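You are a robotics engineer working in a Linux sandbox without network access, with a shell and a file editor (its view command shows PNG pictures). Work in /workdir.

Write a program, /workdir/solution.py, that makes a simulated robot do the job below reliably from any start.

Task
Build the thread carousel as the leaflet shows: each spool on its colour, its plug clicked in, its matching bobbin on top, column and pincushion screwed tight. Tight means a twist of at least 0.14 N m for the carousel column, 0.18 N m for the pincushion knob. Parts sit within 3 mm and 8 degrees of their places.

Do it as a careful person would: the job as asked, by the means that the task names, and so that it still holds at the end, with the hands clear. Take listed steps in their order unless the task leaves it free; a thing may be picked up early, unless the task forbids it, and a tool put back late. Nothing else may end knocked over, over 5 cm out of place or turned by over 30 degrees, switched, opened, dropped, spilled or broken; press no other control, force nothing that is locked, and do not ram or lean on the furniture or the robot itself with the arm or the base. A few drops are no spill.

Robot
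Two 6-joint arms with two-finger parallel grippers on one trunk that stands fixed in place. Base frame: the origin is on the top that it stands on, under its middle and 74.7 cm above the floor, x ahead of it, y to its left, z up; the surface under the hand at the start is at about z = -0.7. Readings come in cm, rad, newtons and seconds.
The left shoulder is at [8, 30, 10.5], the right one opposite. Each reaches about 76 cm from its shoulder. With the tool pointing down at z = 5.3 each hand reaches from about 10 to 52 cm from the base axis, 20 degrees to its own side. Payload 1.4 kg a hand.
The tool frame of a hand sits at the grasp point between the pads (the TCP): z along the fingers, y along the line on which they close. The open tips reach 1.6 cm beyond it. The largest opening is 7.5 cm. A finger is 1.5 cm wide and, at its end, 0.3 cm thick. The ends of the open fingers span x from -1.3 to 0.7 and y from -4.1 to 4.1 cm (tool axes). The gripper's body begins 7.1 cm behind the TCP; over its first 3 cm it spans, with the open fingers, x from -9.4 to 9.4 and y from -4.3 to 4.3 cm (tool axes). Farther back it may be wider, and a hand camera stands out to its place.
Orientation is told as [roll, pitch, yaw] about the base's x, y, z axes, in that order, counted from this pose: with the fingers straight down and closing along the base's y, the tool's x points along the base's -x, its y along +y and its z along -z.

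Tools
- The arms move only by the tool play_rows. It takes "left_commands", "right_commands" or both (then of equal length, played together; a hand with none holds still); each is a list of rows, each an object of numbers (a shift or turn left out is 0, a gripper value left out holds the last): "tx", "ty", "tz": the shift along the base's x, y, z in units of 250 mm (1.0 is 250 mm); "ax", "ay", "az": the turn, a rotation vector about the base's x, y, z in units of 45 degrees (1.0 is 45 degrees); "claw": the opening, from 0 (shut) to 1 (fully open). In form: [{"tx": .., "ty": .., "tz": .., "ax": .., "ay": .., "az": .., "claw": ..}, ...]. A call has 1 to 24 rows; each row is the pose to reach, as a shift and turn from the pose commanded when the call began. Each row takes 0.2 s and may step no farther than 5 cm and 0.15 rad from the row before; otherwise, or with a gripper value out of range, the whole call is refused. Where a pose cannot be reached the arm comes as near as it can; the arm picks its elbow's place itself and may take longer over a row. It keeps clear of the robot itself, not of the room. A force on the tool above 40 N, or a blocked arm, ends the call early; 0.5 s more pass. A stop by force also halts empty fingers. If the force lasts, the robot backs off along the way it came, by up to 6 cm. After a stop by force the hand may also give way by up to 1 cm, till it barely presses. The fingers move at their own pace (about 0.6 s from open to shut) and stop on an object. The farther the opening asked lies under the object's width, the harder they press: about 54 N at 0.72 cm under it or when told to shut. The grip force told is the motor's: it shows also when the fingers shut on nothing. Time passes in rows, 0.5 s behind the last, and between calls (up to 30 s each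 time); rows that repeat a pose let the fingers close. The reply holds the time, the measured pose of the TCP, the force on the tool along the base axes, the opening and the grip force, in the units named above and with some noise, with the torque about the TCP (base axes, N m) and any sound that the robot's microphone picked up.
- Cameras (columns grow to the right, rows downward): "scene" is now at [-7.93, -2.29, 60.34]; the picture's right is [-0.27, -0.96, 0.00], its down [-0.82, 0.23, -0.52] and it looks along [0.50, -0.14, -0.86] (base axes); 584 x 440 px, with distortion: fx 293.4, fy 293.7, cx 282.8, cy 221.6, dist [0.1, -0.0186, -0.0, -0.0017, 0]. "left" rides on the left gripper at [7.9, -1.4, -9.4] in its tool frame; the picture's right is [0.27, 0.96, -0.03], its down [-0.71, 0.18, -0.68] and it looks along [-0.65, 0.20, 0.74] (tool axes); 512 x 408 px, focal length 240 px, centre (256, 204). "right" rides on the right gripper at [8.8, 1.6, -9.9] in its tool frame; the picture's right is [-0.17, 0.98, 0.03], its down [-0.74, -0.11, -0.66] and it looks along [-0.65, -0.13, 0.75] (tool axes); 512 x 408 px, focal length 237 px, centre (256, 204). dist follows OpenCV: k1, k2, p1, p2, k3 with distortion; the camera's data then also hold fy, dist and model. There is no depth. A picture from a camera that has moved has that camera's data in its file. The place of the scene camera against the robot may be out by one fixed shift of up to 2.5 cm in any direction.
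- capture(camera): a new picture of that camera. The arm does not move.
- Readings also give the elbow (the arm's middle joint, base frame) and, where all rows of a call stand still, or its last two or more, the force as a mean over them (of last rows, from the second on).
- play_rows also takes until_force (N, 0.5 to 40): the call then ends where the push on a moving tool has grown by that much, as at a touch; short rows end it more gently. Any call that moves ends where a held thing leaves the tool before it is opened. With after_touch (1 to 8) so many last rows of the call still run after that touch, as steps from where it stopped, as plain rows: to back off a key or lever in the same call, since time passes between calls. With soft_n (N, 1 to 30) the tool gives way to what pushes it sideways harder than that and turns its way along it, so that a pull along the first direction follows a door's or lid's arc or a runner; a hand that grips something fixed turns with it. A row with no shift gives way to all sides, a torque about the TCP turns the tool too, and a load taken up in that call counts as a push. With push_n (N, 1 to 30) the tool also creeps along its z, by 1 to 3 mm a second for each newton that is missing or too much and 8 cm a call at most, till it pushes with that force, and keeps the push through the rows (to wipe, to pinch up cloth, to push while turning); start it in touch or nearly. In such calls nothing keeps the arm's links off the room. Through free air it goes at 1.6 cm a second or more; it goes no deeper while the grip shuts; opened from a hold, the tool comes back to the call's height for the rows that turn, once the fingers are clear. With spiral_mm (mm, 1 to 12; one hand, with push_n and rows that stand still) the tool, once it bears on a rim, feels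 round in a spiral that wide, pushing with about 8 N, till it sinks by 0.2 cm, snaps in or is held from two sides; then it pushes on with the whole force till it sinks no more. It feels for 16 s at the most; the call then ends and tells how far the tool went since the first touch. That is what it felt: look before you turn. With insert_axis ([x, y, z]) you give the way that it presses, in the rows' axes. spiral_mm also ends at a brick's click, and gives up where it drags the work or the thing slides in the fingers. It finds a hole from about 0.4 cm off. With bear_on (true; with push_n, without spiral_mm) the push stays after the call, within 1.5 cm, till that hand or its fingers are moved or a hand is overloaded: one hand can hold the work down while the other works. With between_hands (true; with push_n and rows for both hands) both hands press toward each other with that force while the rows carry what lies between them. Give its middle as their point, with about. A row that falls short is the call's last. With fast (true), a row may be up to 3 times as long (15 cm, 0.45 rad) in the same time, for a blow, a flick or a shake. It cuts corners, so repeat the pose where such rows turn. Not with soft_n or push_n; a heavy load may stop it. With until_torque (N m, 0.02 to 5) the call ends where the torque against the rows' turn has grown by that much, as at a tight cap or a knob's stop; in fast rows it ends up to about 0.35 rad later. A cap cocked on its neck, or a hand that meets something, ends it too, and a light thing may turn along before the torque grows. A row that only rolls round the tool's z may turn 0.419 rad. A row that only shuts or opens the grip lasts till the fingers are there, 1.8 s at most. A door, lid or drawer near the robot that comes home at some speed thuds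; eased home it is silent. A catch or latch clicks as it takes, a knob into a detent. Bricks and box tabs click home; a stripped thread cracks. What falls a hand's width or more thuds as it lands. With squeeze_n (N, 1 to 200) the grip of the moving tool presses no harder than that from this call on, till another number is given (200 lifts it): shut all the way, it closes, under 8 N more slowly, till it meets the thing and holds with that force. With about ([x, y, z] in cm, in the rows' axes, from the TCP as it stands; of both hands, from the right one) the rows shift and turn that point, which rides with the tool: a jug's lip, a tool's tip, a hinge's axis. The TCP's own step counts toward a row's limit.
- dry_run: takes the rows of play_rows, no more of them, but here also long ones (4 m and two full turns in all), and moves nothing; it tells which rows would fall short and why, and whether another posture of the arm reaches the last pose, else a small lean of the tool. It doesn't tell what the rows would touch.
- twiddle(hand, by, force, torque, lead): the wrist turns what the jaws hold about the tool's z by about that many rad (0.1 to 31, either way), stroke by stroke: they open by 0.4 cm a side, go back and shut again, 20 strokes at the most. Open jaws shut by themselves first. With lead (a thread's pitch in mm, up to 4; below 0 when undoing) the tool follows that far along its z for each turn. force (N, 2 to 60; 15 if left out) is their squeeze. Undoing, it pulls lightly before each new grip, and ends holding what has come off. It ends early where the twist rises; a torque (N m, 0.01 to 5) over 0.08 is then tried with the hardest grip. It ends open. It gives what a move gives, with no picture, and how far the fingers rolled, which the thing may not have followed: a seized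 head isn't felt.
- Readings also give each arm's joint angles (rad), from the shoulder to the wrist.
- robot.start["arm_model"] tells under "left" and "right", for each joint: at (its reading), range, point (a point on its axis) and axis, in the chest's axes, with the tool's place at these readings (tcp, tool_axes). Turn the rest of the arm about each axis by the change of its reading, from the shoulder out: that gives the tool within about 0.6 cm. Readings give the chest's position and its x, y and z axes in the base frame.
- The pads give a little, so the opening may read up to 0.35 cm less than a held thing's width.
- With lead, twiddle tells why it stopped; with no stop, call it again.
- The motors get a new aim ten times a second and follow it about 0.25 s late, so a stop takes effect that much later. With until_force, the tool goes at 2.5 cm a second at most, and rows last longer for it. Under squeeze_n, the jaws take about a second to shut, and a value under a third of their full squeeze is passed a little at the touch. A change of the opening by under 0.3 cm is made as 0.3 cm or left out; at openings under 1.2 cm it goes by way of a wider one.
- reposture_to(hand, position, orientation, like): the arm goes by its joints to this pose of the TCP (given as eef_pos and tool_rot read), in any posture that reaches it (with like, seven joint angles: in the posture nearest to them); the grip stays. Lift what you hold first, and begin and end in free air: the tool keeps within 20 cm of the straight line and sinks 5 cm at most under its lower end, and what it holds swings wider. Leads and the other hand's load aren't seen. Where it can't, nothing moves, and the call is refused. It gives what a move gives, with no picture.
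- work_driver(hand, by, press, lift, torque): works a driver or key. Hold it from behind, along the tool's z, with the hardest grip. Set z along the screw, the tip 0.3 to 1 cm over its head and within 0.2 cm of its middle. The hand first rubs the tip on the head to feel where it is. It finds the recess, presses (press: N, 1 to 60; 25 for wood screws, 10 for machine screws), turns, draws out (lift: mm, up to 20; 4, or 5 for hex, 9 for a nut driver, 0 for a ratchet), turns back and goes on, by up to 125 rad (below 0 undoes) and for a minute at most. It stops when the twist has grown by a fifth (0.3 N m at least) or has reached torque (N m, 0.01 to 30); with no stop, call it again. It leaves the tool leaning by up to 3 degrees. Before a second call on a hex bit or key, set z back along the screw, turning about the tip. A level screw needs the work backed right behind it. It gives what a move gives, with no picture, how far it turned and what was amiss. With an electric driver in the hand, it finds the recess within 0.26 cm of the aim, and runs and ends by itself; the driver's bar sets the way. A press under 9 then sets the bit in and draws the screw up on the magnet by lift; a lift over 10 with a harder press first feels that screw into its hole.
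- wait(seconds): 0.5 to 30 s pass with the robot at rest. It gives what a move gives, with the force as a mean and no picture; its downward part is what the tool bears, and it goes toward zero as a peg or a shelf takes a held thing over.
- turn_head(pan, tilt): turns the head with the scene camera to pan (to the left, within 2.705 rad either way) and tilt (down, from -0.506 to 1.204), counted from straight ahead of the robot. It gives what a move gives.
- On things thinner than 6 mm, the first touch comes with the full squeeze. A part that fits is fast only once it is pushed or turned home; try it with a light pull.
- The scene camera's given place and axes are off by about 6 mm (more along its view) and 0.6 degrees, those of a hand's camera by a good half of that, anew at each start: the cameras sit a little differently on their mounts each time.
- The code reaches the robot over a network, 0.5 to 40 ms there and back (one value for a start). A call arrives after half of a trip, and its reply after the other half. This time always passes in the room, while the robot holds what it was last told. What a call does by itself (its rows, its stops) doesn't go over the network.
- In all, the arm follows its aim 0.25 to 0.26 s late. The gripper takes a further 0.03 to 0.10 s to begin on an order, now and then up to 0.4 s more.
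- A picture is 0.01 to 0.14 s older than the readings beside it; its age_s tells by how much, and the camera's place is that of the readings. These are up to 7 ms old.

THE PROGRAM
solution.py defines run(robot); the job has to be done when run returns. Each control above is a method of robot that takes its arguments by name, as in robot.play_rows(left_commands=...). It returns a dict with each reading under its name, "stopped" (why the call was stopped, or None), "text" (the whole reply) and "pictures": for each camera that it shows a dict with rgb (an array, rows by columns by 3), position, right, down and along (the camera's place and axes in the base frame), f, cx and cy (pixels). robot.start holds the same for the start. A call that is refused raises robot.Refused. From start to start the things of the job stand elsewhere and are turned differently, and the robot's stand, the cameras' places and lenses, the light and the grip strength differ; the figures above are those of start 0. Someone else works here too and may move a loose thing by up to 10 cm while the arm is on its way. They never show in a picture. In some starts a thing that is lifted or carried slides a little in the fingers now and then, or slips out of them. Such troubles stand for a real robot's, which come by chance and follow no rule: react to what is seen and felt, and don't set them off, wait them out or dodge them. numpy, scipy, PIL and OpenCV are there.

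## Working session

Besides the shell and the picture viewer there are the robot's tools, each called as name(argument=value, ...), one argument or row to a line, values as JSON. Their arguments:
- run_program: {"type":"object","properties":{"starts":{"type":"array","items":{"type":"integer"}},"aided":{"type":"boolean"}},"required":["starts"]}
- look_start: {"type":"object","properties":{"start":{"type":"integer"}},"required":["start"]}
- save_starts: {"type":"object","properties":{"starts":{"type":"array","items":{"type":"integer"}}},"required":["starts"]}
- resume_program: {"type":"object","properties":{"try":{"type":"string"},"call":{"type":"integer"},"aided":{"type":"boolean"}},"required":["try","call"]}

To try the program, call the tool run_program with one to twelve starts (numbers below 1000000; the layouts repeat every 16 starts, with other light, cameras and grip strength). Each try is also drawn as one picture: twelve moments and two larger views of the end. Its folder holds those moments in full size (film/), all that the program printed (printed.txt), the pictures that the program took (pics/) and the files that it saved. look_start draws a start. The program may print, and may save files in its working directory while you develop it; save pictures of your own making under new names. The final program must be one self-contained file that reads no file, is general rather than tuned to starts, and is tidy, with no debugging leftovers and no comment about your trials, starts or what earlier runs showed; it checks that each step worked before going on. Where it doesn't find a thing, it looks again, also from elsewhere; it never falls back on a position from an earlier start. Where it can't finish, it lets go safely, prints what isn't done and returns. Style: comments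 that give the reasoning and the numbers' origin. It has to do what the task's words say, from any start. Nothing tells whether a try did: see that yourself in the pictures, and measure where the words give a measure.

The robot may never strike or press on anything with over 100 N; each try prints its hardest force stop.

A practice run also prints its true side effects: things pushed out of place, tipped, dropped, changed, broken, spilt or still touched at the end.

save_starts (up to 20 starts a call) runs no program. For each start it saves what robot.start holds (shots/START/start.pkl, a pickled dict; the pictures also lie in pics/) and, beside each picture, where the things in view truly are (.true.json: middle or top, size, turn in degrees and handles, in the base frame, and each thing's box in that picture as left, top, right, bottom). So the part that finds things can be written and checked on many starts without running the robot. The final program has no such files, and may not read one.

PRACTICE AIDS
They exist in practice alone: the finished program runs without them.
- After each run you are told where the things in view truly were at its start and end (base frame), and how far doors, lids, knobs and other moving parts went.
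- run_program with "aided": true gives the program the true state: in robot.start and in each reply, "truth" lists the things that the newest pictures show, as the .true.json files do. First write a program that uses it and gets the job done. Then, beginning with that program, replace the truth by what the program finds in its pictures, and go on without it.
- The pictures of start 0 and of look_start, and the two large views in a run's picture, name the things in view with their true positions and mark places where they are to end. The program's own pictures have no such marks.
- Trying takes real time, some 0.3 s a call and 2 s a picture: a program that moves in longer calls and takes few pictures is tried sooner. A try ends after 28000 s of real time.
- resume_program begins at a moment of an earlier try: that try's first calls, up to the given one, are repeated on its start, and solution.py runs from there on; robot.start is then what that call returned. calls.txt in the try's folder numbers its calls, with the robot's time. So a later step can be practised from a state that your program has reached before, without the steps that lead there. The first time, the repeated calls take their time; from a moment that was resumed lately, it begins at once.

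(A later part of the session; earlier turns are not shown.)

```bash
cd /workdir && cat src/40_arm.py
```

```text
# ---------------------------------------------------------------- an arm

class Setback(Exception):
    """A step didn't work out; the caller looks again and starts it anew."""


class NoWay(Setback):
    """The arm can't get there; it hasn't moved."""


# Friction holds each joint this far short of its aim (rad), as the readings show after a slow move.
STICTION = np.array([0.004, 0.013, 0.010, 0.009, 0.011, 0.011])
STIFFNESS = np.array([80, 80, 80, 10, 10, 10])  # N m for each rad that a joint is behind its aim


def hiddenness(spots, eyes, solids):
    """For lines of sight: 0 if one passes the solids by 1.2 cm, up to 1.5 if it goes through one."""
    points = np.linspace(spots, eyes, 12)[1:-1]
    return np.clip(1.2 - np.min([solid.distance(points) for solid in solids], (0, 1)), 0, 1.5)


class Arm:
    """Moves one hand by its true pose on the mat.

    The readings are off by how the arm is mounted and by a fixed angle in each joint (mount and offsets, fitted to
    the pictures), and by some play and sag (residue, taken from the latest picture).
    """

    def __init__(self, rig, side):
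        start = rig.robot.start
        self.rig, self.side = rig, side
        self.inward = 1 if side == 'right' else -1  # the sense of a bearing toward the other arm
        self.chain = Chain(start['arm_model'][side], np.array(start['chest position']))
        self.home = self.posture
        self.aim = self.reading  # rows count from the pose last commanded, which the robot doesn't tell
        self.sure = False  # whether that guess has been checked
        self.mount, self.offsets, self.residue = rig.stand, np.zeros(6), Pose()
        self.records = []  # postures as read, each with the hand's pose as seen
        self.camera = self.reading.inv @ View(start['pictures'][side]).pose
        self.shapes = {}
        self.held, self.grip, self.planned = None, None, None  # the thing in the fingers; its pose in tool axes, true and meant

    def value(self, name):
        return self.rig.state[f'{self.side}_{name}']

    @property
    def other(self):
        return next(arm for arm in self.rig.arms if arm is not self)

    @property
    def gap(self):
        return self.value('finger_gap')

    @property
    def reading(self):
        return Pose(self.value('eef_pos'), Rotation.from_euler('xyz', self.value('tool_rot')).as_matrix() @ DOWN)

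    @property
    def posture(self):
        reading = self.reading
        return self.chain.posture(reading.p, reading.R)

    @property
    def pose(self):
        return Pose(*self.places(self.posture))

    @property
    def foot(self):
        return self.mount(self.chain.foot)

    def places(self, postures):
        """The hand's true place and axes at postures as read."""
        p, R = self.chain.tool(postures + self.offsets)
        return self.mount(p) + self.residue.p, self.residue.R @ self.mount.R @ R

    def postures(self, poses):
        """The postures, as read, at which the hand truly has these poses."""
        back = self.mount.inv
        p, R = np.array([pose.p for pose in poses]), np.array([pose.R for pose in poses])
        return self.chain.posture(back(p - self.residue.p), back.R @ self.residue.R.T @ R) - self.offsets

    def margin(self, postures):
        return np.minimum(self.chain.margin(postures), self.chain.margin(postures + self.offsets))

    def shape(self, gap=None):
        gap = round(self.gap if gap is None else gap, 1)
        if gap not in self.shapes:
            self.shapes[gap] = HandShape(gap, self.camera)
        return self.shapes[gap]

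    # ---- clearance

    def limbs(self, posture=None):
        """The arm as solids, for the other one to keep clear of: its links, then its hand."""
        posture = self.posture if posture is None else posture
        shoulder, elbow, wrist, hub = self.mount(self.chain.joints(posture))
        hand, hinge = Pose(*self.places(posture)), self.mount.R @ self.chain.hinge(posture)
        return [Solid.rod(shoulder, elbow, 4.5), Solid.rod(elbow, wrist, 6), Solid.rod(wrist, hub, 4),
                Solid.rod(hub, hub + 6 * hinge, 3.5), Solid.rod(hub, hand((-4.4, 0, -11)), 3.5),
                Solid.rod(hand((-2, 0, -12)), hand(self.camera.p), 2.4),
                Solid(hand @ Pose((-4, 0, -6.5)), 5.4, self.gap / 2 + 4, 4),
                Solid(hand @ Pose((-1.7, 0, -0.5)), 2.4, self.gap / 2 + 1, 2.1)]

    def clearance(self, postures, solids, gap=None, load=None):
        """How near the hand, its wrist and its load come to the solids and to the arm's own upper link."""
        balls = self.shape(gap).balls
        if load is not None:
            balls = np.vstack([balls, np.c_[load, np.zeros(len(load))]])
        p, R = self.places(postures)
        joints = self.mount(self.chain.joints(postures))
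        motor = joints[:, 3] + 5.5 * self.chain.hinge(postures) @ self.mount.R.T
        forearm = [joints[:, 1] * share + joints[:, 2] * (1 - share) for share in (0, 0.3, 0.65, 1)]
        points = np.concatenate([p[:, None] + balls[:, :3] @ R.transpose(0, 2, 1), np.stack([motor] + forearm, 1)], 1)
        radii = np.r_[balls[:, 3], 4, 4, 5, 6, 6]
        link = unit(joints[:, 1] - joints[:, 0])[:, None]
        hand = points[:, :-4] - joints[:, :1]
        along = np.clip((hand * link).sum(2), 0, self.chain.lengths[0])[..., None]
        nearest = (norm(hand - along * link) - radii[:-4]).min(1) - 3.2
        for solid in solids:
            rows = np.minimum(solid.distance(p - 7 * R[:, :, 2]) - 15, solid.distance(joints[:, 2]) - 32) < nearest
            if rows.any():
                nearest[rows] = np.minimum(nearest[rows], (solid.distance(points[rows]) - radii).min(1))
        return nearest

    def load(self):
        """Points over the held thing, in tool axes."""
        return None if self.held is None else np.vstack([s.corners()[::3] for s in self.held.shape.solids(self.grip)])

    # ---- moving

    def rows(self, postures):
        p, R = self.chain.tool(np.array(postures))
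        turns = turn_of(R @ self.aim.R.T)
        for before, vector in zip(turns, turns[1:]):  # the robot blends the vectors, so they must not flip at half a turn
            if norm(vector - before) > np.pi:
                vector -= 2 * np.pi * unit(vector)
        moves = np.c_[(p - self.aim.p) / 25, turns / (45 * DEG)]
        return [dict(zip(('tx', 'ty', 'tz', 'ax', 'ay', 'az'), move)) for move in moves.tolist()]

    def play(self, postures, gap=None, **options):
        """Commands postures, one a row. Where a move is cut short, the robot counts anew from where both hands are."""
        for first in range(0, len(postures), 24):
            batch = postures[first:first + 24]
            rows = self.rows(batch)
            if gap is not None:
                rows = [dict(row, claw=float(np.clip(gap / WIDEST, 0, 1))) for row in rows]
            reply = self.rig.call('play_rows', **{f'{self.side}_commands': rows}, **options)
            trouble = reply['stopped'] or next((reply[key] for key in reply if 'out of reach' in key), None)
            self.aim = Pose(*self.chain.tool(batch[-1]))
            for arm in self.rig.arms if trouble else ():
                arm.aim, arm.sure = arm.reading, False
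            if self.held and self.gap < 0.15:
                thing, self.held = self.held, None
                thing.last = Pose((*self.pose.p[:2], thing.last.p[2]), thing.last.R)
                raise Setback(f'the {thing} slipped out of the fingers')
            if trouble:
                raise Setback(f'the {self.side} arm stopped: {trouble}')

    def paced(self, stops, pace=1.0):
        """Postures along straight lines in joint space, no farther apart than a row may step (5 cm, 0.15 rad)."""
        postures = []
        for a, b in zip(stops, stops[1:]):
            p, R = self.chain.tool(np.linspace(a, b, 13))
            angle = norm(turn_of(R[1:] @ R[:-1].transpose(0, 2, 1))).max()
            count = int(12 * max(norm(np.diff(p, axis=0)).max() / 4.5, angle / 0.14) / pace) + 1
            postures += list(np.linspace(a, b, count + 1)[1:])
        return np.array(postures)

    @property
    def aimed(self):
        return self.chain.posture(self.aim.p, self.aim.R)

    def routes(self, start, goal):
        """Ways to try, as postures to pass: straight, lifted from the shoulder, by the rest posture, then by chance."""
        def lifted(posture, by):
            return posture - by * np.eye(6)[1]

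        def drawn_in(posture, roll):
            return np.r_[posture[0], self.rest[1:5], roll]

        yield []
        for by in (0.12, 0.25, 0.4, -0.25, 0.6, -0.5):
            yield [lifted((start + goal) / 2, by)]
            yield [lifted(start, by), lifted(goal, by)]
        yield [drawn_in(start, start[5]), drawn_in(goal, goal[5])]
        chance = np.random.default_rng(0)
        for wide in np.linspace(0.15, 0.7, 120):
            yield [lifted(end, wide / 2) + wide * chance.normal(size=6) * [0.5, 0.5, 0.7, 0.7, 0.7, 1] for end in (start, goal)]

    def travel(self, goal, gap=None):
        """Takes the arm to a posture by a way that keeps 2 cm from everything, or what its two ends allow."""
        start, load, solids = self.aimed, self.load(), self.rig.obstacles() + self.other.limbs()
        if self.other.held is not None:
            solids += self.other.held.shape.solids(self.other.pose @ self.other.grip)
        wide = max(self.gap, gap or 0)
        ends = self.clearance(np.array([start, goal]), solids, wide, load)
        best = (-FAR, None)
        for stops in self.routes(start, goal) if ends[1] > -0.5 else ():
            stops = [start, *(np.clip(stop, self.chain.low + 0.05, self.chain.high - 0.05) for stop in stops), goal]
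            way = self.paced(stops, 0.4)
            gone = np.cumsum(norm(np.diff(self.chain.tool(np.vstack([start, way]))[0], axis=0)))
            wanted = np.minimum(2.0, np.minimum(ends[0] + 0.15 * gone, ends[1] + 0.15 * (gone[-1] - gone)) - 0.3)
            spare = (self.clearance(way, solids, wide, load) - wanted).min()
            if spare > max(best[0], -1.0) and self.can_do(way[np.linspace(0, len(way) - 1, min(len(way), 24)).astype(int)]):
                best = (spare, stops)
            if best[0] >= 0:
                break
        if best[1] is None:
            raise NoWay(f'the {self.side} arm finds no free way')
        way = self.paced(best[1])
        before = way[-2] if len(way) > 1 else start
        self.play([*way[:-1], goal + 0.3 * (before - goal), goal], gap)  # the last step is split, to come in gently
        if not self.sure:  # in free air, the hand comes to rest at the commanded pose
            self.shake_down(goal)
            self.aim, self.sure = self.reading, True

    def can_do(self, postures):
        """Asks the robot, which knows its own body better than the solids here."""
        try:
            reply = self.rig.robot.dry_run(**{f'{self.side}_commands': self.rows(postures)})
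        except self.rig.robot.Refused:
            return False
        return not any('fall short' in key for key in reply)

    @property
    def rest(self):
        """Drawn back and raised, the hand over the arm's own part of the mat."""
        return np.array([0.15 * self.inward, -2.25, 2.0, -0.25, 0, 0])

    def park(self):
        if norm(self.aimed - self.rest) > 0.08:
            with contextlib.suppress(NoWay):  # the other arm then has to get round it
                self.travel(self.rest)

    def line(self, goal, step=1.5):
        """Postures along the straight line to a pose."""
        start = self.pose
        if start.angle_to(goal) > 0.5:
            raise Setback('a short move would turn the hand farther than was planned')
        count = int(max(norm(goal.p - start.p) / step, start.angle_to(goal) / 0.09)) + 1
        postures = self.postures([start.toward(goal, (k + 1) / count) for k in range(count)])
        return np.clip(postures, self.chain.low, self.chain.high - 0.025)

    def track(self, postures, **options):
        """Passes through postures, each joint aimed ahead by what its friction holds it back."""
        lead = 0.8 * STICTION * np.tanh(np.diff(np.vstack([self.posture, postures]), axis=0) / 0.002)
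        aims = np.clip(postures + lead, self.chain.low, self.chain.high)
        self.play(self.paced([self.aimed, *aims], 3 if options.get('fast') else 1), **options)

    def glide(self, goal, step=1.5):
        self.track(self.line(goal, step))

    def follow(self, poses, **options):
        self.track(self.postures(poses[1:]), **options)

    def push(self, posture, force):
        """Bears down with a force (N) on what the hand touches at a posture: each joint is aimed ahead by its share."""
        aim = posture - force * self.chain.jacobian(posture, self.chain.tool(posture)[0])[:, 2] / 100 / STIFFNESS
        self.play(self.paced([*np.linspace(self.aimed, aim, 4), *(aim + self.shiver(3, 0.9))]))

    def twist(self):
        """The clockwise twist on what the hand grips (N m): the mean of the torque told and of what the roll joint's lag
        behind its aim amounts to. Both hold about 0.08 N m of the joint's own friction."""
        return (self.value('moment')[2] + STIFFNESS[5] * (self.aimed - self.posture)[5] / -self.pose.axis[2]) / 2 - 0.08

    @staticmethod
    def shiver(count, first=1.7, last=0.0):
        """Aims that swing to and fro by a little more than friction holds. Dying away, they leave each joint in the
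        middle of its dead band, some 0.3 mm from the aim instead of 3. Neighbouring joints swing against each other,
        which keeps the fingertips nearly still."""
        size = np.linspace(first, last, count) * (-1.0) ** np.arange(count)
        return np.outer(size, STICTION * [1, 1, -1, 1, -1, 1])

    def settle(self, goal):
        """Brings the hand exactly to a nearby pose."""
        postures = self.line(goal)
        self.play(self.paced([self.aimed, *postures[:-1], *(postures[-1] + self.shiver(8))]))
        if norm(self.aim.p - self.reading.p) > 0.13:
            self.shake_down(postures[-1])
        if norm(self.aim.p - self.reading.p) > 0.16:  # what is left is sag, which holds for this posture and load only
            note('UNSETTLED', self.reading.p - self.aim.p)
            self.aim, self.sure = self.reading, False
            self.shake_down(postures[-1])
        else:
            self.aim = self.aim.toward(self.reading, 0.3)

    def shake_down(self, posture):
        """A longer, wider shiver: a stretched arm has more friction and is slower."""
        self.play(self.paced([self.aimed, *(posture + self.shiver(11, 2.8, 0.8)), posture]))

    def sink(self, goal, step=0.14, stir=0.0):
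        """Creeps straight to a pose, or round it at a radius. Shivering keeps it within half a millimetre of its way."""
        circle = stir * heading(np.arange(10) * 36 * DEG)
        postures = self.postures([goal.shifted(shift) for shift in circle] + [goal]) if stir else self.line(goal, step)
        count = len(postures)
        ending = postures[-1] + (-1) ** count * self.shiver(3, 0.8)
        self.play(self.paced([self.aimed, *(postures + self.shiver(count, 1.2, 1.2)), *ending]))

    def fingers(self, gap, squeeze=None):
        self.play([self.aimed], gap, **({'squeeze_n': squeeze} if squeeze else {}))

    # ---- seeing

    def look(self):
        """Takes a picture, and from the mat's lines in it learns where the hand truly is."""
        view = View(self.rig.robot.capture(camera=self.side)['pictures'][self.side])
        view.arm, view.posture, view.pose = self, self.posture, self.pose @ self.camera
        self.anchor(view)
        if view.anchored and self.records:
            hand = view.pose @ self.camera.inv
            if len(self.records) < 30 and min(norm(view.posture - posture) for posture, _ in self.records) > 0.4:
                self.records.append((view.posture, hand))
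                self.calibrate()
            self.is_at(hand)
        return view

    def screen(self, view):
        """Marks what the gripper, the furniture and the arms hide in a picture."""
        view.sight = np.minimum(view.frame(), self.shape().sight(view))
        card = self.rig.stand @ self.rig.leaflet
        v, u = np.nonzero(view.patch(card(CARD), 4))
        depth = (card.p - view.pose.p) @ card.R[:, 0] / (view.rays(np.c_[u, v]) @ view.pose.R.T @ card.R[:, 0])
        view.sight[v, u] = np.minimum(view.sight[v, u], depth)
        for solid in self.rig.fixtures() + self.other.limbs()[:6] + self.limbs(view.posture)[:1]:
            view.screen(solid.corners())

    def anchor(self, view):
        self.screen(view)
        strokes = strokes_of(view.rgb)
        places = view.on_plane(strokes.mean(1), 0)
        strokes = strokes[view.shows(places) & self.rig.on_mat(places)] if len(strokes) else strokes
        seen = pose_on_grid(view, strokes, *((0.3, 0.01) if self.records else (1.5, 0.07)))
        view.pose, view.anchored = seen or view.pose, seen is not None

    def calibrate(self):
        """Fits the arm's mount and its joints' offsets to the records; what is left is about 1 mm and 0.3 degrees."""
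        postures, hands = zip(*self.records)
        seen_p, seen_R = np.array([hand.p for hand in hands]), np.array([hand.R for hand in hands])
        self.residue = Pose()

        def misses(x):
            self.mount = self.rig.stand.turned(x[3:6] * DEG, self.rig.stand(self.chain.foot)).shifted(x[:3])
            self.offsets = x[6:] * [0.1, 0.5, 0.5, 3, 3, 3] * DEG
            p, R = self.places(np.array(postures))
            return np.r_[x, (p - seen_p).ravel() / 0.12, turn_of(R @ seen_R.transpose(0, 2, 1)).ravel() / 0.005]

        self.misses = misses(least_squares(misses, np.zeros(12), loss='soft_l1', f_scale=2, max_nfev=12).x)

    def look_at(self, spot, distance, avoid=None, slant=0.0):
        """Takes a picture of a spot, if it can at a slant from straight above, and away from a direction to avoid."""
        ray = unit([-0.5, 0, 0.87])  # in tool axes: passes just before the fingertips
        axes = [turn(tilt) @ turn(yaw * EZ) @ DOWN for tilt in lattice(0.75, 0.25) for yaw in np.arange(18) * 20 * DEG]
        poses = [Pose(spot - R @ (self.camera.p + distance * ray), R) for R in axes]
        postures, rays = self.postures(poses), np.array(axes) @ ray
        cost = np.abs(np.arccos(-rays[:, 2]) - slant) * (1 + 3 * slant) + 0.12 * norm(postures - self.posture)
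        if avoid is not None:
            cost -= 3 * np.minimum(norm(rays - avoid), 0.6)
        solids = self.rig.obstacles() + self.other.limbs()
        cost += hiddenness(spot - 3.5 * rays, spot - distance * rays, solids)
        for k in [k for k in np.argsort(cost) if self.margin(postures[k]) > 0.08][:60]:
            if self.clearance(postures[k:k + 1], solids, load=self.load())[0] > 3:
                try:
                    self.travel(postures[k], None if self.held else WIDEST)
                    return self.look()
                except NoWay:
                    continue

    def is_at(self, pose):
        self.residue = Pose()
        model = self.pose
        self.residue = Pose(pose.p - model.p, pose.R @ model.R.T)

    def find_camera(self, pictures):
        """The camera sits some mm from where its data say; the open fingers in its pictures tell where."""
        fingers = Wire([chain(side, 0.15) for side in pair(FINGER_OUTLINE, self.gap)])
        views = [View(picture) for picture in pictures]
        for view in views:
            view.pose = self.camera
        guesses = [Pose(self.camera.axis * k) for k in np.arange(-1.2, 1.3, 0.3)]
        shifts = lattice(1.2, 0.06, *self.camera.R.T[:2])
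        pose = max((view.search(fingers, guesses, shifts, blur=2)[0] for view in views[:3]), key=lambda r: r[0])[1]
        pose = fit(views, fingers, pose, [0.4] * 3 + [0.003] * 3, Pose(), reaches=(5, 3, 2, 1.5, 1.5))
        self.finger_score = [view.scores(fingers, pose)[0] for view in views], pose.p
        self.camera, self.shapes = pose.inv @ self.camera, {}
```

```bash
cd /workdir && cat src/50_rig.py src/60_bench.py
```

```text
# ---------------------------------------------------------------- the robot on its mat

# The leaflet is an A3 card that leans back by 30 degrees; its frame is at the middle of its lower edge.
CARD = np.array([(0, -21, 0), (0, 21, 0), (0, 21, 29.7), (0, -21, 29.7)])
LEAFLET = Wire([chain(CARD[[0, 1, 2, 3, 0]], 1.0)], 0.8)
MAT_HALF, MAT_FRONT, MAT_BACK = 56, -59, 20  # the mat's edges from the leaflet's foot, less 3 cm
# Spots round an arm's foot (bearing toward the other arm, reach) whose pictures overlap to cover all that it reaches.
SURVEY = ((-0.75, 32), (-0.35, 50), (0.1, 55), (0.55, 50), (0.05, 29), (0, 11), (1.35, 25), (0.75, 30))


class Rig:
    """The robot's two arms, where it stands on the mat, and what is around it."""

    def __init__(self, robot):
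        self.robot, self.state, self.sounds = robot, dict(robot.start), []
        ruling = sum(ruling_of(View(robot.start['pictures'][side])) for side in ('left', 'right'))
        self.stand = Pose(0.5 * EZ, turn(-np.angle(ruling) / 4 * EZ))  # the robot's base frame on the mat
        self.arms = [Arm(self, 'left'), Arm(self, 'right')]
        self.bench = Bench(self)
        self.leaflet, self.chance = None, np.random.default_rng(0)

    def call(self, name, **arguments):
        try:
            reply = getattr(self.robot, name)(**arguments)
        except self.robot.Refused as refusal:
            raise Setback(f'the robot refused: {refusal}') from refusal
        self.state.update(reply)
        self.sounds += [str(reply[key]) for key in reply if 'sound' in key or 'heard' in key]
        return reply

    @property
    def clicked(self):
        return any('snap' in sound or 'click' in sound for sound in self.sounds)

    @property
    def desk(self):
        """A frame on the mat, square to it, at the middle of the leaflet's foot."""
        return Pose(self.stand(self.leaflet.p) * [1, 1, 0])

    def fixtures(self):
        """The head camera's mast with its foot, and each arm's plate, first motor and shoulder."""
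        solids = [Solid(self.stand, 5.2, 3), Solid.rod(self.stand.p, self.stand((-8, 0, 58)), 2.6)]
        for arm in self.arms:
            plate = self.stand @ Pose(arm.chain.foot - EZ)
            solids += [Solid(plate, 4.25, 11, 1), Solid(plate, 3.7, 7), Solid(Pose(arm.foot + 10 * EZ), 5.3, 4.5)]
        return solids

    def furniture(self):
        solids = self.fixtures()
        if self.leaflet:
            solids += [Solid(self.stand @ self.leaflet @ Pose((4, 0, 14)), 4.1, 21.1, 16),
                       Solid(self.desk.shifted(80 * EY), 200, 10, 200)]  # the wall, 10 cm or more left of the mat
        return solids

    def obstacles(self, but=()):
        solids, base = [Solid(Pose(-10 * EZ), 300, 300, 10)] + self.furniture() + self.bench.solids(but), self.bench.base
        if base.last and not base.pose:  # someone has moved it, by 10 cm at most
            solids += [Solid(s.pose, s.half[0] + 10, s.half[1]) for t in [base] + self.bench.fitted for s in t.shape.solids(t.last)]
        return solids

    def on_mat(self, points):
        local = self.desk.inv(points)
        return (np.abs(local[..., 1]) < MAT_HALF) & (local[..., 0] > MAT_FRONT) & (local[..., 0] < MAT_BACK)

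    def find_leaflet(self):
        """Looks for the leaflet with the head camera: it is in the arms' way, and it tells where the wall is."""
        for pan, tilt in ((0, 0.8), (0.35, 0.8), (-0.35, 0.8), (0, 0.6)):
            self.call('turn_head', pan=pan, tilt=tilt)
            view = View(self.robot.capture(camera='scene')['pictures']['scene'])
            guesses = [Pose((55, 0, 0.5), turn(yaw * DEG * EZ) @ self.stand.R.T @ turn(30 * DEG * EY))
                       for yaw in range(-12, 13, 2)]
            poses = [fit([view], LEAFLET, pose, [3, 3, 0.7, 0.02, 0.03, 0.1], reaches=(6, 4, 3, 2, 2))
                     for _, pose in view.search(LEAFLET, guesses, lattice(32, 0.7), blur=2)[:4]]
            pose = max(poses, key=lambda pose: view.scores(LEAFLET, pose)[0])
            if view.scores(LEAFLET, pose)[0] > 0.55:
                self.leaflet = pose
                return
        raise Setback('the leaflet is not to be seen')

    def refine_leaflet(self, views):
        """The head camera is good to 3 cm only, and parts stand that near the leaflet."""
        pose = self.stand @ self.leaflet
        for view in views:
            view.sight = np.minimum(view.frame(), view.arm.shape().sight(view))
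        shifts = lattice(5, 0.3)
        foot = Pose((*pose.p[:2], 0.45), swing(EY, unit(pose.R[:, 1] * [1, 1, 0])) @ turn(30 * DEG * EY))
        guesses = [foot.turned(yaw * DEG * EZ, foot.p) for yaw in (-3, -1.5, 0, 1.5, 3)]
        scores = np.array([sum(view.scores(LEAFLET, guess, shifts, 2) for view in views) for guess in guesses])
        k, j = np.unravel_index(scores.argmax(), scores.shape)
        pose = fit(views, LEAFLET, guesses[k].shifted(shifts[j]), [1, 1, 0.02, 0, 0, 0.03], reaches=(5, 3, 2))
        self.leaflet = self.stand.inv @ pose
        for view in views:
            view.arm.screen(view)

    def set_up(self):
        """Finds the cameras on their brackets, the leaflet, and the arms' errors. Gives pictures of the whole mat."""
        for arm in self.arms:
            arm.travel(arm.rest, WIDEST)
        self.find_leaflet()
        rough = self.survey()
        for arm in self.arms:
            arm.find_camera([view.picture for view in rough if view.arm is arm])
        self.calibrate([view for view in rough if view.anchored])
        views = [View(view.picture) for view in rough]
        for view, old in zip(views, rough):
            view.arm, view.posture, view.pose = old.arm, old.posture, Pose(*old.arm.places(old.posture)) @ old.arm.camera
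            view.arm.anchor(view)
        self.refine_leaflet(views)
        return views

    def survey(self, aside=0.0):
        """Pictures of the whole mat from some 30 cm up, each by the nearer hand."""
        views = []
        for arm in self.arms:
            arm.other.park()
            for bearing, reach in SURVEY:
                spot = self.stand(arm.chain.foot + reach * heading(np.array(bearing * arm.inward + aside)))
                view = arm.look_at(spot, 33) if self.on_mat(spot) else None
                views += [view] if view else []
        return views

    def calibrate(self, views):
        """Fits the robot's stand on the mat and each joint's offset to the camera poses that the grid gave."""
        hands = [view.pose @ view.arm.camera.inv for view in views]
        hubs = np.array([hand(-view.arm.chain.hand) for hand, view in zip(hands, views)])
        read = np.array([view.arm.chain.joints(view.posture)[3] for view in views])
        # The grid tells places only up to whole squares: take the stand at which all wrists agree on the squares' phase.
        stands = [self.stand.turned(yaw * EZ, self.stand.p) for yaw in np.arange(-8, 8, 0.2) * DEG]
        phases = np.array([np.exp(2j * np.pi / CELL * (hubs - stand(read))).sum(0) for stand in stands])
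        best = np.abs(phases[:, :2]).sum(1).argmax()
        self.stand = stands[best].shifted(np.angle(phases[best]) * CELL / 2 / np.pi)
        for view, hand, squares in zip(views, hands, np.round((hubs - self.stand(read)) / CELL)):
            view.arm.records.append((view.posture, hand.shifted(-squares * [CELL, CELL, 0])))
        for arm in self.arms:
            if len(arm.records) < 3:
                raise Setback(f'the {arm.side} camera does not make out the mat')
            arm.calibrate()
        self.find_stand()

    def find_stand(self):
        """In their home postures, the hands are where they are read to within 3 mm; that ties the base frame down."""
        def between(left, right):
            return Pose((left + right) / 2, swing(EY, unit((left - right) * [1, 1, 0])))

        truly = between(*(arm.places(arm.home)[0] for arm in self.arms))
        self.stand = truly @ between(*(arm.chain.tool(arm.home)[0] for arm in self.arms)).inv


# ---------------------------------------------------------------- finding the things

# Ranges of hue (degrees) and saturation against the grey mat, with room for the light's cast.
PAINTS = {'red': (-25, 17, 0.35, 9), 'yellow': (43, 70, 0.45, 9), 'green': (90, 165, 0.2, 9), 'blue': (-165, -105, 0.25, 9),
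          'purple': (-85, -30, 0.25, 9), 'wood': (27, 50, 0.2, 0.62), 'brown': (8, 36, 0.18, 0.9)}
CREAM = np.array([2.33, 0.33, -1.67], np.float32)  # lightness plus twice the warmth: a plug has 6 % more red than blue
THREADS = ('red', 'yellow', 'green', 'blue')
# Each kind's shape, and the ways it can rest on the mat, the usual one first: degrees from upright, height of its middle.
KINDS = {'base': (BASE, {0: 0}), 'block': (BLOCK, {90: 1.0}), 'column': (COLUMN, {91: 1.53, 0: 5.125}),
         'dish': (DISH, {0: 0.7, 180: 0.7}), 'knob': (KNOB, {0: 2.475, 62: 2.2, 90: 2.1}), 'spool': (SPOOL, {0: 2.25, 90: 1.65}),
         'bobbin': (BOBBIN, {0: 0.585, 90: 1.03}), 'plug': (PLUG, {96: 0.85}), 'thimble': (THIMBLE, {0: 1.0, 98: 0.85, 180: 1.0})}


def painted(colours, paint):
    low, high, least, most = PAINTS[paint]
    hue, saturation = np.angle(colours, True), np.abs(colours)
    return (hue > low) & (hue < high) & (saturation > least) & (saturation < most)


class Thing:
    def __init__(self, kind, paint=None):
        self.kind, self.paint = kind, paint
        self.shape, self.tilts = KINDS[kind]
        self.drawn = self.shape  # what is matched to pictures: for the base, all that is fitted on it too
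        self.pose, self.last = None, None  # where it rests; while it is held or lost, where it rested last
        self.seat = None  # its pose on the base, once it is fitted
        self.setbacks = 0

    def __str__(self):
        return f'{self.paint} {self.kind}' if self.kind in ('spool', 'bobbin') else self.kind

    def leave(self):
        self.pose, self.last = None, self.pose or self.last

    def resting(self, tilt, count):
        """The ways it can rest over the origin at a tilt, in so many directions if that shows."""
        R = turn(tilt * DEG * EY)
        poses = [Pose(self.tilts[tilt] * EZ, R)]
        if self.kind == 'block':  # it may also stand on its narrow side
            poses.append(Pose(BLOCK.half[1] * EZ, R @ turn(90 * DEG * EZ)))
        yaws = np.linspace(0, 2 * np.pi, count if tilt or self.kind == 'base' else 1, endpoint=False)
        return [pose.turned(yaw * EZ, pose.p) for pose in poses for yaw in yaws]

    def likeness(self, view, pose):
        score = view.scores(self.drawn, pose)[0]
        if self.kind != 'plug':
            return score
        # A plug's edges are faint, but all along it is lighter and warmer than the mat on both sides.
        stations = np.linspace(-1.5, 1.5, 11)
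        axis = pose(np.outer(stations, EZ))
        out = np.outer(PLUG.radius_at(stations) + 0.3, unit(np.cross(pose.axis, pose.p - view.pose.p)))
        middle, *sides = (np.log(sample(view.image, view.project(axis + k * out)) + 6) @ CREAM for k in (0, 1, -1))
        return 0.7 * score + 0.45 * np.mean(np.tanh((middle - np.max(sides, 0)) / 0.08) * view.shows(axis))

    def refit(self, views, pose, reaches=(3, 2, 1.5, 1.5)):
        """Slides and turns a resting pose onto the views' edges; gives its score over the views that show it."""
        views = [view for view in views if view.share(self.drawn, pose) > 0.6 * self.shape.least_seen]
        if not views:
            return 0, pose
        pose = fit(views, self.drawn, pose, [1, 1, 0, 0, 0, 0.3], reaches=reaches)
        weights = [(view.share(self.drawn, pose) / view.grain(pose.p)) ** 2 + 1e-9 for view in views]
        usual = abs(pose.axis[2] - np.cos(next(iter(self.tilts)) * DEG)) < 0.05
        return np.average([self.likeness(view, pose) for view in views], weights=weights) * (1 if usual else 0.85), pose

    def match(self, view, views, pixel, tilts=None):
        """The resting pose near a pixel's ray that fits best, with its score."""
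        size = max(self.shape.height, 2 * self.shape.radius)
        results = []
        for tilt in tilts or self.tilts:
            poses = [pose.shifted(view.on_plane(pixel, pose.p[2]) * [1, 1, 0]) for pose in self.resting(tilt, 30)]
            grain = view.grain(poses[0].p)
            step = max(size / 22, 1.2 * grain)
            blur = min(int(0.7 * step / grain), 5)
            for _, pose in view.search(self.drawn, poses, lattice(0.45 * size, step), blur)[:3]:
                score, pose = self.refit([view], pose, (2 + 2 * blur, 2 + blur, 2))
                turns = {'base': (72, 144, 216, 288), 'plug': (180,), 'column': (180,)}.get(self.kind, ())
                results += [(score, pose)] + [self.refit([view], pose.turned(a * DEG * EZ, pose.p)) for a in turns]
        results = [self.refit(views, pose) for _, pose in sorted(results, key=lambda result: -result[0])[:3]]
        return max(results, key=lambda result: result[0])


class Bench:
    """What lies where on the mat."""

    def __init__(self, rig):
        self.rig = rig
        self.things = [Thing('base', 'wood'), Thing('block', 'brown'), Thing('column', 'wood'), Thing('dish', 'yellow'),
                       Thing('knob', 'purple'), *(Thing(kind, paint) for kind in ('spool', 'bobbin') for paint in THREADS),
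                       *(Thing('plug') for _ in THREADS), Thing('thimble')]
        self.base = self.things[0]

    def all(self, kind):
        return [thing for thing in self.things if thing.kind == kind]

    @property
    def fitted(self):
        return [thing for thing in self.things if thing.seat]

    def solids(self, but=()):
        return [solid for thing in self.things if thing.pose and thing not in but for solid in thing.shape.solids(thing.pose)]

    def unknown(self, view):
        """The pixels that look at the mat, and that no known thing accounts for."""
        if view.open_mat is None:
            places = view.on_plane(np.indices(view.sight.shape[::-1]).T.astype(float), 1.5)
            view.open_mat = view.shows(places) & self.rig.on_mat(places) & (norm(places - view.pose.p) < 60)
            view.open_mat &= ~view.patch(self.rig.stand(self.rig.leaflet(CARD)), 4)  # it shows the same things
            view.colour = view.colours(view.open_mat if view.open_mat.any() else view.sight >= 0)
        mask = view.open_mat.copy()
        for solid in self.solids():
            mask &= ~view.patch(solid.corners(), int(0.2 / view.grain(solid.pose.p)) + 2)
        return mask

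    def blobs(self, view, paint):
        """Patches of a paint that nothing accounts for: sharpness of the view there, area (cm2), view and pixel."""
        mask = (self.unknown(view) & painted(view.colour, paint)).astype(np.uint8)
        mask = cv2.morphologyEx(cv2.morphologyEx(mask, cv2.MORPH_OPEN, np.ones((2, 2))), cv2.MORPH_CLOSE, np.ones((7, 7)))
        _, _, stats, middles = cv2.connectedComponentsWithStats(mask)
        grains = [view.grain(view.on_plane(middle, 1)) for middle in middles]
        return [(1 / grain, count * grain ** 2, view, middle)
                for grain, count, middle in zip(grains, stats[:, cv2.CC_STAT_AREA], middles)][1:]

    def spots(self, views):
        """Light or dark spots of about a centimetre that nothing accounts for, as view and pixel.

        Those come first that show in every picture of their place: a glint on the robot is elsewhere in the next one.
        """
        spots, maps, worth = [], [], []
        for view in views:
            gy, gx = np.gradient(cv2.GaussianBlur(np.log(view.image + 6) @ CREAM, (0, 0), 3))
            (gxy, gxx), gyy = np.gradient(gx), np.gradient(gy, axis=0)
            bend = np.abs(gxx + gyy) / 2 - np.hypot((gxx - gyy) / 2, gxy)  # the lesser curvature: lines have none
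            near, unknown = cv2.dilate(bend, np.ones((13, 13))), self.unknown(view)
            peaks = (bend == near) & (bend > 0.001) & unknown & (np.abs(view.colour) < 0.25)
            spots += [(view, pixel) for pixel in np.argwhere(peaks)[:, ::-1].astype(float)]
            worth += list(0.4 * np.log(np.minimum(bend[peaks], 0.006)))
            maps.append(np.where(unknown, np.log(np.clip(near / 0.001, 0.3, 6)), 0))
        if not spots:
            return []
        places = np.array([view.on_plane(pixel, 1) for view, pixel in spots])
        votes = np.array([sample(votes, view.project(places), cv2.INTER_NEAREST) for view, votes in zip(views, maps)])
        worth = worth + votes.sum(0) / ((votes != 0).sum(0) + 1)
        free = np.min([solid.distance(places) for solid in self.rig.furniture()], 0) > 0.5
        return [spots[k] for k in np.argsort(-worth) if free[k]]

    def find(self, thing, views):
        """Looks for a painted thing in some pictures, among what no other thing accounts for."""
        face = 1.6 * thing.shape.radius * max(thing.shape.height, 1.6 * thing.shape.radius)
        blobs = [blob for view in views for blob in self.blobs(view, thing.paint) if blob[1] > 0.2 * face]
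        best = (0.45, None)
        for _, _, view, pixel in sorted(blobs, key=lambda b: -b[0] * min(b[1] / face, 1.5 * face / b[1]))[:4]:
            best = max(best, thing.match(view, views, pixel), key=lambda result: result[0])
            if best[0] > 0.7:
                break
        thing.score, thing.pose = best

    def find_pale(self, things, views):
        """Looks for white plugs or the steel thimble, which have no colour to go by."""
        tried, found, kinds = [], [], {thing.kind: thing for thing in things}
        for view, pixel in self.spots(views):
            place = view.on_plane(pixel, 1)
            if sum(norm(place - other) < 2.5 for other in tried) < 2 and len(tried) < 12 + len(views):
                tried.append(place)
                found += [(*thing.match(view, views, pixel), kind) for kind, thing in kinds.items()]
        self.found = found
        taken = []
        for score, pose, kind in sorted(found, key=lambda result: -result[0]):
            missing = [thing for thing in things if thing.kind == kind and thing.pose is None]
            if score > 0.44 and missing and all(norm(pose.p - other) > 2 for other in taken):
                missing[0].score, missing[0].pose = score, pose
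                taken.append(pose.p)

    def find_all(self, views, things):
        for thing in things:
            if thing.paint:
                self.find(thing, views)
        for thing in self.fitted:
            thing.pose = self.base.pose and self.base.pose @ thing.seat
        if not all(thing.paint for thing in things):
            self.find_pale([thing for thing in things if not thing.paint], views)

    def follow(self, thing, view, afresh=False):
        """Corrects a loose thing's pose from a close picture; afresh, it may also lie quite differently."""
        view = view.past(self.solids([thing]))
        guesses = [thing.pose, view.search(thing.shape, [thing.pose], lattice(1.0, 0.07))[0][1]]
        score, pose = max((thing.refit([view], pose) for pose in guesses), key=lambda result: result[0])
        if afresh:
            score, pose = max((score, pose), thing.match(view, [view], view.project(thing.pose.p)), key=lambda result: result[0])
        score = max(score, view.scores(thing.shape, pose)[0])  # in the hand's shadow, edges tell more than lightness
        note('follow', thing, score, pose.p - thing.pose.p, pose.angle_to(thing.pose) / DEG, view.anchored)
        if score < (0.36 if thing.paint or afresh else 0.26):  # the bare mat scores up to 0.2
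            thing.leave()
            raise Setback(f'the {thing} is not where it was')
        thing.pose = pose

    def review(self, views, but=()):
        """Looks anew for the loose things that the pictures should show in their places and don't."""
        for thing in self.things:
            if thing.pose and not thing.seat and thing not in (self.base, *but):
                near = [view for view in views if norm(thing.pose.p - view.pose.p) < 40 and view.anchored
                        and view.share(thing.shape, thing.pose) > 0.9]
                if near and max(view.scores(thing.shape, thing.pose, lattice(0.5, 0.1)).max() for view in near) < 0.2:
                    thing.leave()
                    self.find_all(views, [thing])
                    note('REVIEW', thing, thing.pose and thing.pose.p - thing.last.p)
                    thing.pose = thing.pose or thing.last  # else it is likely just hidden

    def seat(self, thing, seat):
        """Notes a thing's pose on the base, or with None that it isn't on it."""
        thing.seat, thing.pose = seat, seat and self.base.pose @ seat
        self.base.drawn = Assembly([(BASE, Pose())] + [(other.shape, other.seat) for other in self.fitted])

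    def follow_carousel(self, view):
        """Corrects the carousel's pose, and the hand's against it, from a close picture."""
        base = self.base
        if view.share(base.drawn, base.pose) < base.drawn.least_seen:
            return
        guess = view.search(base.drawn, [base.pose], lattice(0.8, 0.08))[0][1]
        loose = [1, 1, 0.04, 0.003, 0.003, 0.1] if view.anchored else [1, 1, 0.3, 0.01, 0.01, 0.1]
        seen = fit([view.past_load()], base.drawn, guess, loose, reaches=(5, 3, 2, 1.5, 1.5))
        score = view.past_load().scores(base.drawn, seen)[0]
        note('carousel', score, seen.p - base.pose.p, turn_of(seen.R @ base.pose.R.T) / DEG, view.anchored)
        if score < 0.4:
            for thing in [base] + self.fitted:
                thing.leave()
            raise Setback('the carousel is not where it was')
        if view.anchored:
            base.pose = Pose(seen.p * [1, 1, 0], swing(seen.axis, EZ) @ seen.R)
        view.pose = base.pose @ seen.inv @ view.pose
        view.arm.is_at(view.pose @ view.arm.camera.inv)
        for thing in self.fitted:
            thing.pose = base.pose @ thing.seat

    def sighted(self, thing, seat, view, play, rise):
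        """Where a fitted thing is in a picture, within some play and rise of a seat: score (None if hidden) and pose."""
        own = [(thing.shape, seat)]
        shape = Assembly([(other.shape, other.seat) for other in self.fitted if other is not thing] + own, own)
        view = view.past_load()
        if view.shows(view.trace(shape, self.base.pose)[0]).sum() < 0.3 * len(view.trace(thing.shape, self.base.pose @ seat)[0]):
            return None, self.base.pose @ seat
        guess = view.search(shape, [self.base.pose], np.outer(np.arange(0, rise + 0.01, 0.05), EZ))[0][1]
        pose = fit([view], shape, guess, [play, play, min(rise, 0.1), 0, 0, 0])
        note('sighted', thing, view.scores(shape, pose)[0], pose.p - self.base.pose.p)
        return view.scores(shape, pose)[0], pose @ seat

    def disc_paints(self, views):
        """The colours of the four discs round the spools' pins."""
        votes = np.zeros((4, 4))
        for view, (k, post) in itertools.product(views, enumerate(POSTS[1:])):
            self.unknown(view)
            points = self.base.pose(ring(post, 1.4, 0.3)[0])
            u, v = np.round(view.project(points[view.shows(points)])).astype(int).T
            votes[k] += [np.abs(view.colour[v, u]) @ painted(view.colour[v, u], paint) for paint in THREADS]
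        return [THREADS[k] for k in max(itertools.permutations(range(4)), key=lambda order: votes[range(4), order].sum())]
```

```bash
cd /workdir && cat dev/rec.py dev/dry.py dev/build.sh; ls runs/027_start24 | tail -30 | tr '\n' ' '; ls runs/027_start24/*.pkl | tr '\n' ' '
```

```text
# ---- dev only
import pickle, time, traceback, sys
np.set_printoptions(precision=2, suppress=True, linewidth=220)
class Recorder:
    def __init__(s, robot):
        s.robot, s.start, s.Refused, s.n = robot, robot.start, robot.Refused, 0
        s.f = open('log.pkl', 'wb'); pickle.dump(dict(robot.start), s.f); s.truth = robot.start.get('truth'); s.t=0
        s.known = set(robot.start) | {'text', 'pictures', 'stopped', 'truth', 'taken'}
    def __getattr__(s, name):
        def call(**kw):
            t=time.time()
            try: r = getattr(s.robot, name)(**kw)
            except s.Refused as e:
                pickle.dump((name, kw, str(e)), s.f); s.f.flush(); s.n += 1
                note('REFUSED', name, str(e)[:200]); raise
            finally: s.t+=time.time()-t
            s.n += 1
            pickle.dump((name, kw, dict(r)), s.f); s.f.flush()
            if r.get('truth'): s.truth = r['truth']
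            ex = {k: v for k, v in r.items() if k not in s.known and 'joints allow' not in k and 'mean force' not in k}
            if name == 'dry_run': ex = {k: v for k, v in ex.items() if 'short' in k}
            if ex or r.get('stopped'): note('   reply', name, r.get('stopped'), str(ex)[:300])
            return r
        return call
NOTES = None; REC = None; RIG = [None]
def note(*a):
    t = RIG[0].state['clock'] if RIG[0] else 0
    print(f'[{REC.n if REC else 0} {t:.0f}s]', *[round(float(x), 3) if isinstance(x, (float, np.floating)) else x for x in a], file=NOTES or sys.stdout, flush=True)
_init = Rig.__init__
def _i(self, robot): self.state = dict(robot.start); RIG[0] = self; _init(self, robot)
Rig.__init__ = _i
_run = globals().get('run')
def run(robot):
    global NOTES, REC
    NOTES = open('notes.txt', 'w'); REC = Recorder(robot); t = time.time()
    try: globals().get('experiment', _run)(REC)
    except Exception: note(traceback.format_exc()); print(traceback.format_exc()[-150:])
    _flush(); print(f'real {time.time()-t:.0f} in calls {REC.t:.0f} cpu {time.process_time():.0f} calls {REC.n}')
def tr(name, k=None):
    T = [t for t in REC.truth or [] if t['name'].endswith(name)]
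    if len(T) > 1: T = [t for t in T if t['centre'][2] > 3]
    return [(t['centre'], t['yaw'], t['tilt']) for t in T]
SHOW = []
_look = Arm.look
def _l(self):
    v = _look(self); _flush(); SHOW.append((v, REC.n)); return v
def _flush():
    while SHOW:
        v, n = SHOW.pop(); rig = RIG[0]; a = v.arm
        with open('views.pkl', 'ab') as f: pickle.dump((n, a.side, _pp(v.pose), v.anchored, v.posture, dump(rig)), f)
        im = cv2.resize((255 * (v.rgb[..., ::-1] / 255) ** .75).astype(np.uint8), None, fx=2, fy=2, interpolation=cv2.INTER_CUBIC)
        items = [(t.shape, t.pose, (0, 0, 255)) for t in rig.bench.things if t.pose] + ([(a.held.shape, v.pose @ a.camera.inv @ a.grip, (255, 0, 255))] if a.held else [])
        for shape, pose, c in items:
            if unit(pose.p - v.pose.p) @ v.pose.axis > .2:
                P, uv, _ = v.trace(shape, pose)
                for x, y in np.round(uv[v.shows(P)] * 2 + .5).astype(int) if len(P) else (): im[y, x] = c
        cv2.imwrite(f'v{n:04d}.jpg', im, [cv2.IMWRITE_JPEG_QUALITY, 92, cv2.IMWRITE_JPEG_SAMPLING_FACTOR, cv2.IMWRITE_JPEG_SAMPLING_FACTOR_444])
_call = Rig.call
def _c(self, name, **k): _flush(); return _call(self, name, **k)
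Arm.look = _l; Rig.call = _c
def _pp(x): return None if x is None else (x.p, x.R)
def _up(x): return None if x is None else Pose(*x)
def dump(rig):
    return dict(stand=_pp(rig.stand), leaflet=_pp(rig.leaflet), state={k: v for k, v in rig.state.items() if k not in ('pictures', 'truth')},
        arms=[dict(aim=_pp(a.aim), mount=_pp(a.mount), residue=_pp(a.residue), camera=_pp(a.camera), grip=_pp(a.grip), offsets=a.offsets, 
                   chain=vars(a.chain), records=[(q, _pp(h)) for q, h in a.records], held=a.held and rig.bench.things.index(a.held)) for a in rig.arms],
        things=[{k: (('P', _pp(v)) if isinstance(v, Pose) else v) for k, v in vars(t).items() if k not in ('shape', 'tilts', 'drawn')} for t in rig.bench.things],
        extra=getattr(rig, 'extra', None))
def checkpoint(rig, label='', slots=None):
    if slots: rig.extra = [s.paint for s in slots[1:5]], [(s.thing and rig.bench.things.index(s.thing), s.done) for s in slots]
    n = REC.n + globals().get('CK', {}).get('n', 0)
    pickle.dump(dict(dump(rig), n=n), open(f'ck{n:04d}.pkl', 'wb')); note('CHECKPOINT', n, label)
def restore(robot, D=None):
    D = D or CK; rig = Rig.__new__(Rig); RIG[0] = rig
    rig.robot, rig.state, rig.sounds, rig.stand, rig.leaflet = robot, {**D['state'], **{k: v for k, v in robot.start.items() if k != 'arm_model'}}, [], _up(D['stand']), _up(D['leaflet'])
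    rig.bench = Bench(rig); rig.arms = []; rig.extra = D['extra']
    for t, d in zip(rig.bench.things, D['things']):
        for k, v in d.items(): setattr(t, k, _up(v[1]) if isinstance(v, tuple) and v[:1] == ('P',) else v)
    for side, d in zip(('left', 'right'), D['arms']):
        a = Arm.__new__(Arm); a.rig, a.side, a.inward, a.shapes = rig, side, 1 if side == 'right' else -1, {}
        a.chain = Chain.__new__(Chain); vars(a.chain).update(d['chain'])
        for k in ('aim', 'mount', 'residue', 'camera', 'grip'): setattr(a, k, _up(d[k]))
        a.planned = a.grip; a.offsets, a.sure, a.records = d['offsets'], False, [(q, _up(h)) for q, h in d['records']]
        a.held = None if d['held'] is None else rig.bench.things[d['held']]; rig.arms.append(a)
    rig.chance = np.random.default_rng(0)
    for t in rig.bench.fitted:
        if rig.bench.base.pose: rig.bench.seat(t, t.seat)
    return rig

def err(arm):
    """true less believed place of the held thing, against the base"""
    T = REC and REC.truth or []; rig = arm.rig; b = [t for t in T if t['name'] == 'carousel base']; p = (arm.pose @ arm.grip).p - rig.bench.base.pose.p - 2.2 * EZ
    E = [rig.stand.R @ np.subtract(t['centre'], b[0]['centre']) - p for t in T if b and t['name'].endswith(arm.held.kind)]
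    return ('err', min(E, key=norm))[1] if E else ''
def resume(robot, upto=99):
    rig = restore(robot); slots = leaflet_steps(rig.extra[0])
    for s, (k, d) in zip(slots, rig.extra[1]): s.thing, s.done = k and rig.bench.things[k], d
    build(rig, slots[:upto])
    for a in rig.arms: a.park()
"""the whole job on each surveyed layout with a kinematic stand-in and perfect eyes"""
exec(open('/workdir/dev/lib.py').read())
import types
RUNS=sorted(glob.glob('/workdir/runs/0[02][93]_start1??'),key=lambda r:int(r[-3:])%16)
def world(run):
    f=f'/workdir/tmp/found{run[-3:]}.pkl'
    rig,views,T=surveyed(run); B=rig.bench
    if not os.path.exists(f):
        B.find_all(views,B.things); pickle.dump(([(t.pose.p,t.pose.R) for t in B.things],B.disc_paints(views)),open(f,'wb'))
    P,paints=pickle.load(open(f,'rb'))
    for t,p in zip(B.things,P): t.pose=Pose(*p)
    fk=Fake(0); fk.state={**rig.robot.start,'stopped':None}; rig.robot=fk; rig.state.update(fk.state)
    return rig,paints
LOG=[]
def note(*a):
    if a[0]=='plan': LOG.append(f'{a[1].kind[:2]}{a[2]:.1f}'+(f'{a[3][0]}{a[6]:.0f}'+('s%.0f'%(np.arcsin(np.clip(a[7],-1,1))/DEG))*bool(abs(a[7])>.2)+'>'*(a[8] is not None)+f'({a[4]:.1f},{a[5]:.1f})'*bool(max(a[4:6])>2) if len(a)>4 else f'@{a[1].pose.p[:2].round()}'))
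    if a[0]=='stroke': LOG.append(f'S{a[1][0]}{np.arcsin(a[2][0])/DEG:.0f}/{a[3]:.0f}')
    if a[0]=='press' and a[1]>1.3: LOG.append(f'P{a[1]:.1f}')
    if a[0]=='SETBACK': LOG.append(f'!!{a[1]}!!')
def err(a): pass
def checkpoint(*a): pass
Arm.look=lambda s:types.SimpleNamespace(arm=s,pose=s.pose@s.camera)
Bench.follow=Bench.follow_carousel=see_grip=lambda *a,**k:None
Bench.sighted=lambda s,t,*a:(1,t.pose)
Arm.twist=lambda s:1
def _fingers(s,gap,squeeze=None): s.rig.robot.state[s.side+'_finger_gap']=s.rig.state[s.side+'_finger_gap']=gap or max(s.gap-1.6,.4)
Arm.fingers=_fingers
_play=Arm.play
def _p(s,postures,gap=None,**o):
    if gap: _fingers(s,gap)
    m=s.chain.margin(np.array(postures)).min()
    if m<-.01: LOG.append(f'[limit {m:.2f} {sys._getframe(2).f_code.co_name}]')
    _play(s,postures,gap,**o)
Arm.play=_p
def _push(s,q,f):
    if f==8: s.play([q])
    if f>15:
        s.rig.sounds.append('snap'); t=[t for t in s.rig.bench.fitted if t.kind=='plug' and t.seat.p[2]>7.2][0]; s.rig.bench.seat(t,t.seat.shifted(-.45*EZ))
Arm.push=_push
def job(rig,paints):
    global print; print=lambda *a:None; LOG.clear()
    try:
        for a in rig.arms: a.travel(a.rest,WIDEST)
        build(rig,leaflet_steps(paints))
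        for a in rig.arms: a.park()
    except Setback as e: LOG.append(f'FAILED {e}')
    del print
if __name__=='__main__':
  for run in RUNS:
    if len(sys.argv)>1 and str(int(run[-3:])%16) not in sys.argv[1:]: continue
    rig,paints=world(run); t0=time.process_time(); job(rig,paints)
    print(f'L{int(run[-3:])%16}',''.join(p[0] for p in paints),f"{rig.state['clock']:.0f}s cpu{time.process_time()-t0:.0f}",*LOG,flush=True)
#!/bin/bash
# build.sh final | [experiment.py] [checkpoint.pkl]
cd /workdir
if [ "$1" = final ]; then python3 dev/strip.py; else cat src/*.py dev/rec.py > solution.py
for f in "$@"; do case $f in *.pkl) python3 -c "import base64,sys;print('import base64\nCK=pickle.loads(base64.b64decode(%r))'%base64.b64encode(open('$f','rb').read()))" >> solution.py;; *) cat $f >> solution.py;; esac; done; fi
python3 -m py_compile solution.py && wc -l solution.py
v0610.jpg v0615.jpg v0620.jpg v0624.jpg v0634.jpg v0637.jpg v0642.jpg v0650.jpg v0653.jpg v0660.jpg v0664.jpg v0668.jpg v0672.jpg v0678.jpg v0680.jpg v0686.jpg v0690.jpg v0694.jpg v0699.jpg v0702.jpg v0705.jpg v0710.jpg v0714.jpg v0717.jpg v0729.jpg v0731.jpg v0738.jpg v0741.jpg v0746.jpg views.pkl runs/027_start24/ck0048.pkl runs/027_start24/ck0175.pkl runs/027_start24/ck0196.pkl runs/027_start24/ck0240.pkl runs/027_start24/ck0279.pkl runs/027_start24/ck0306.pkl runs/027_start24/ck0371.pkl runs/027_start24/ck0436.pkl runs/027_start24/ck0451.pkl runs/027_start24/ck0514.pkl runs/027_start24/ck0575.pkl runs/027_start24/ck0615.pkl runs/027_start24/ck0642.pkl runs/027_start24/ck0672.pkl runs/027_start24/ck0710.pkl runs/027_start24/ck0722.pkl runs/027_start24/ck0746.pkl runs/027_start24/ck0748.pkl runs/027_start24/log.pkl runs/027_start24/views.pkl 
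```

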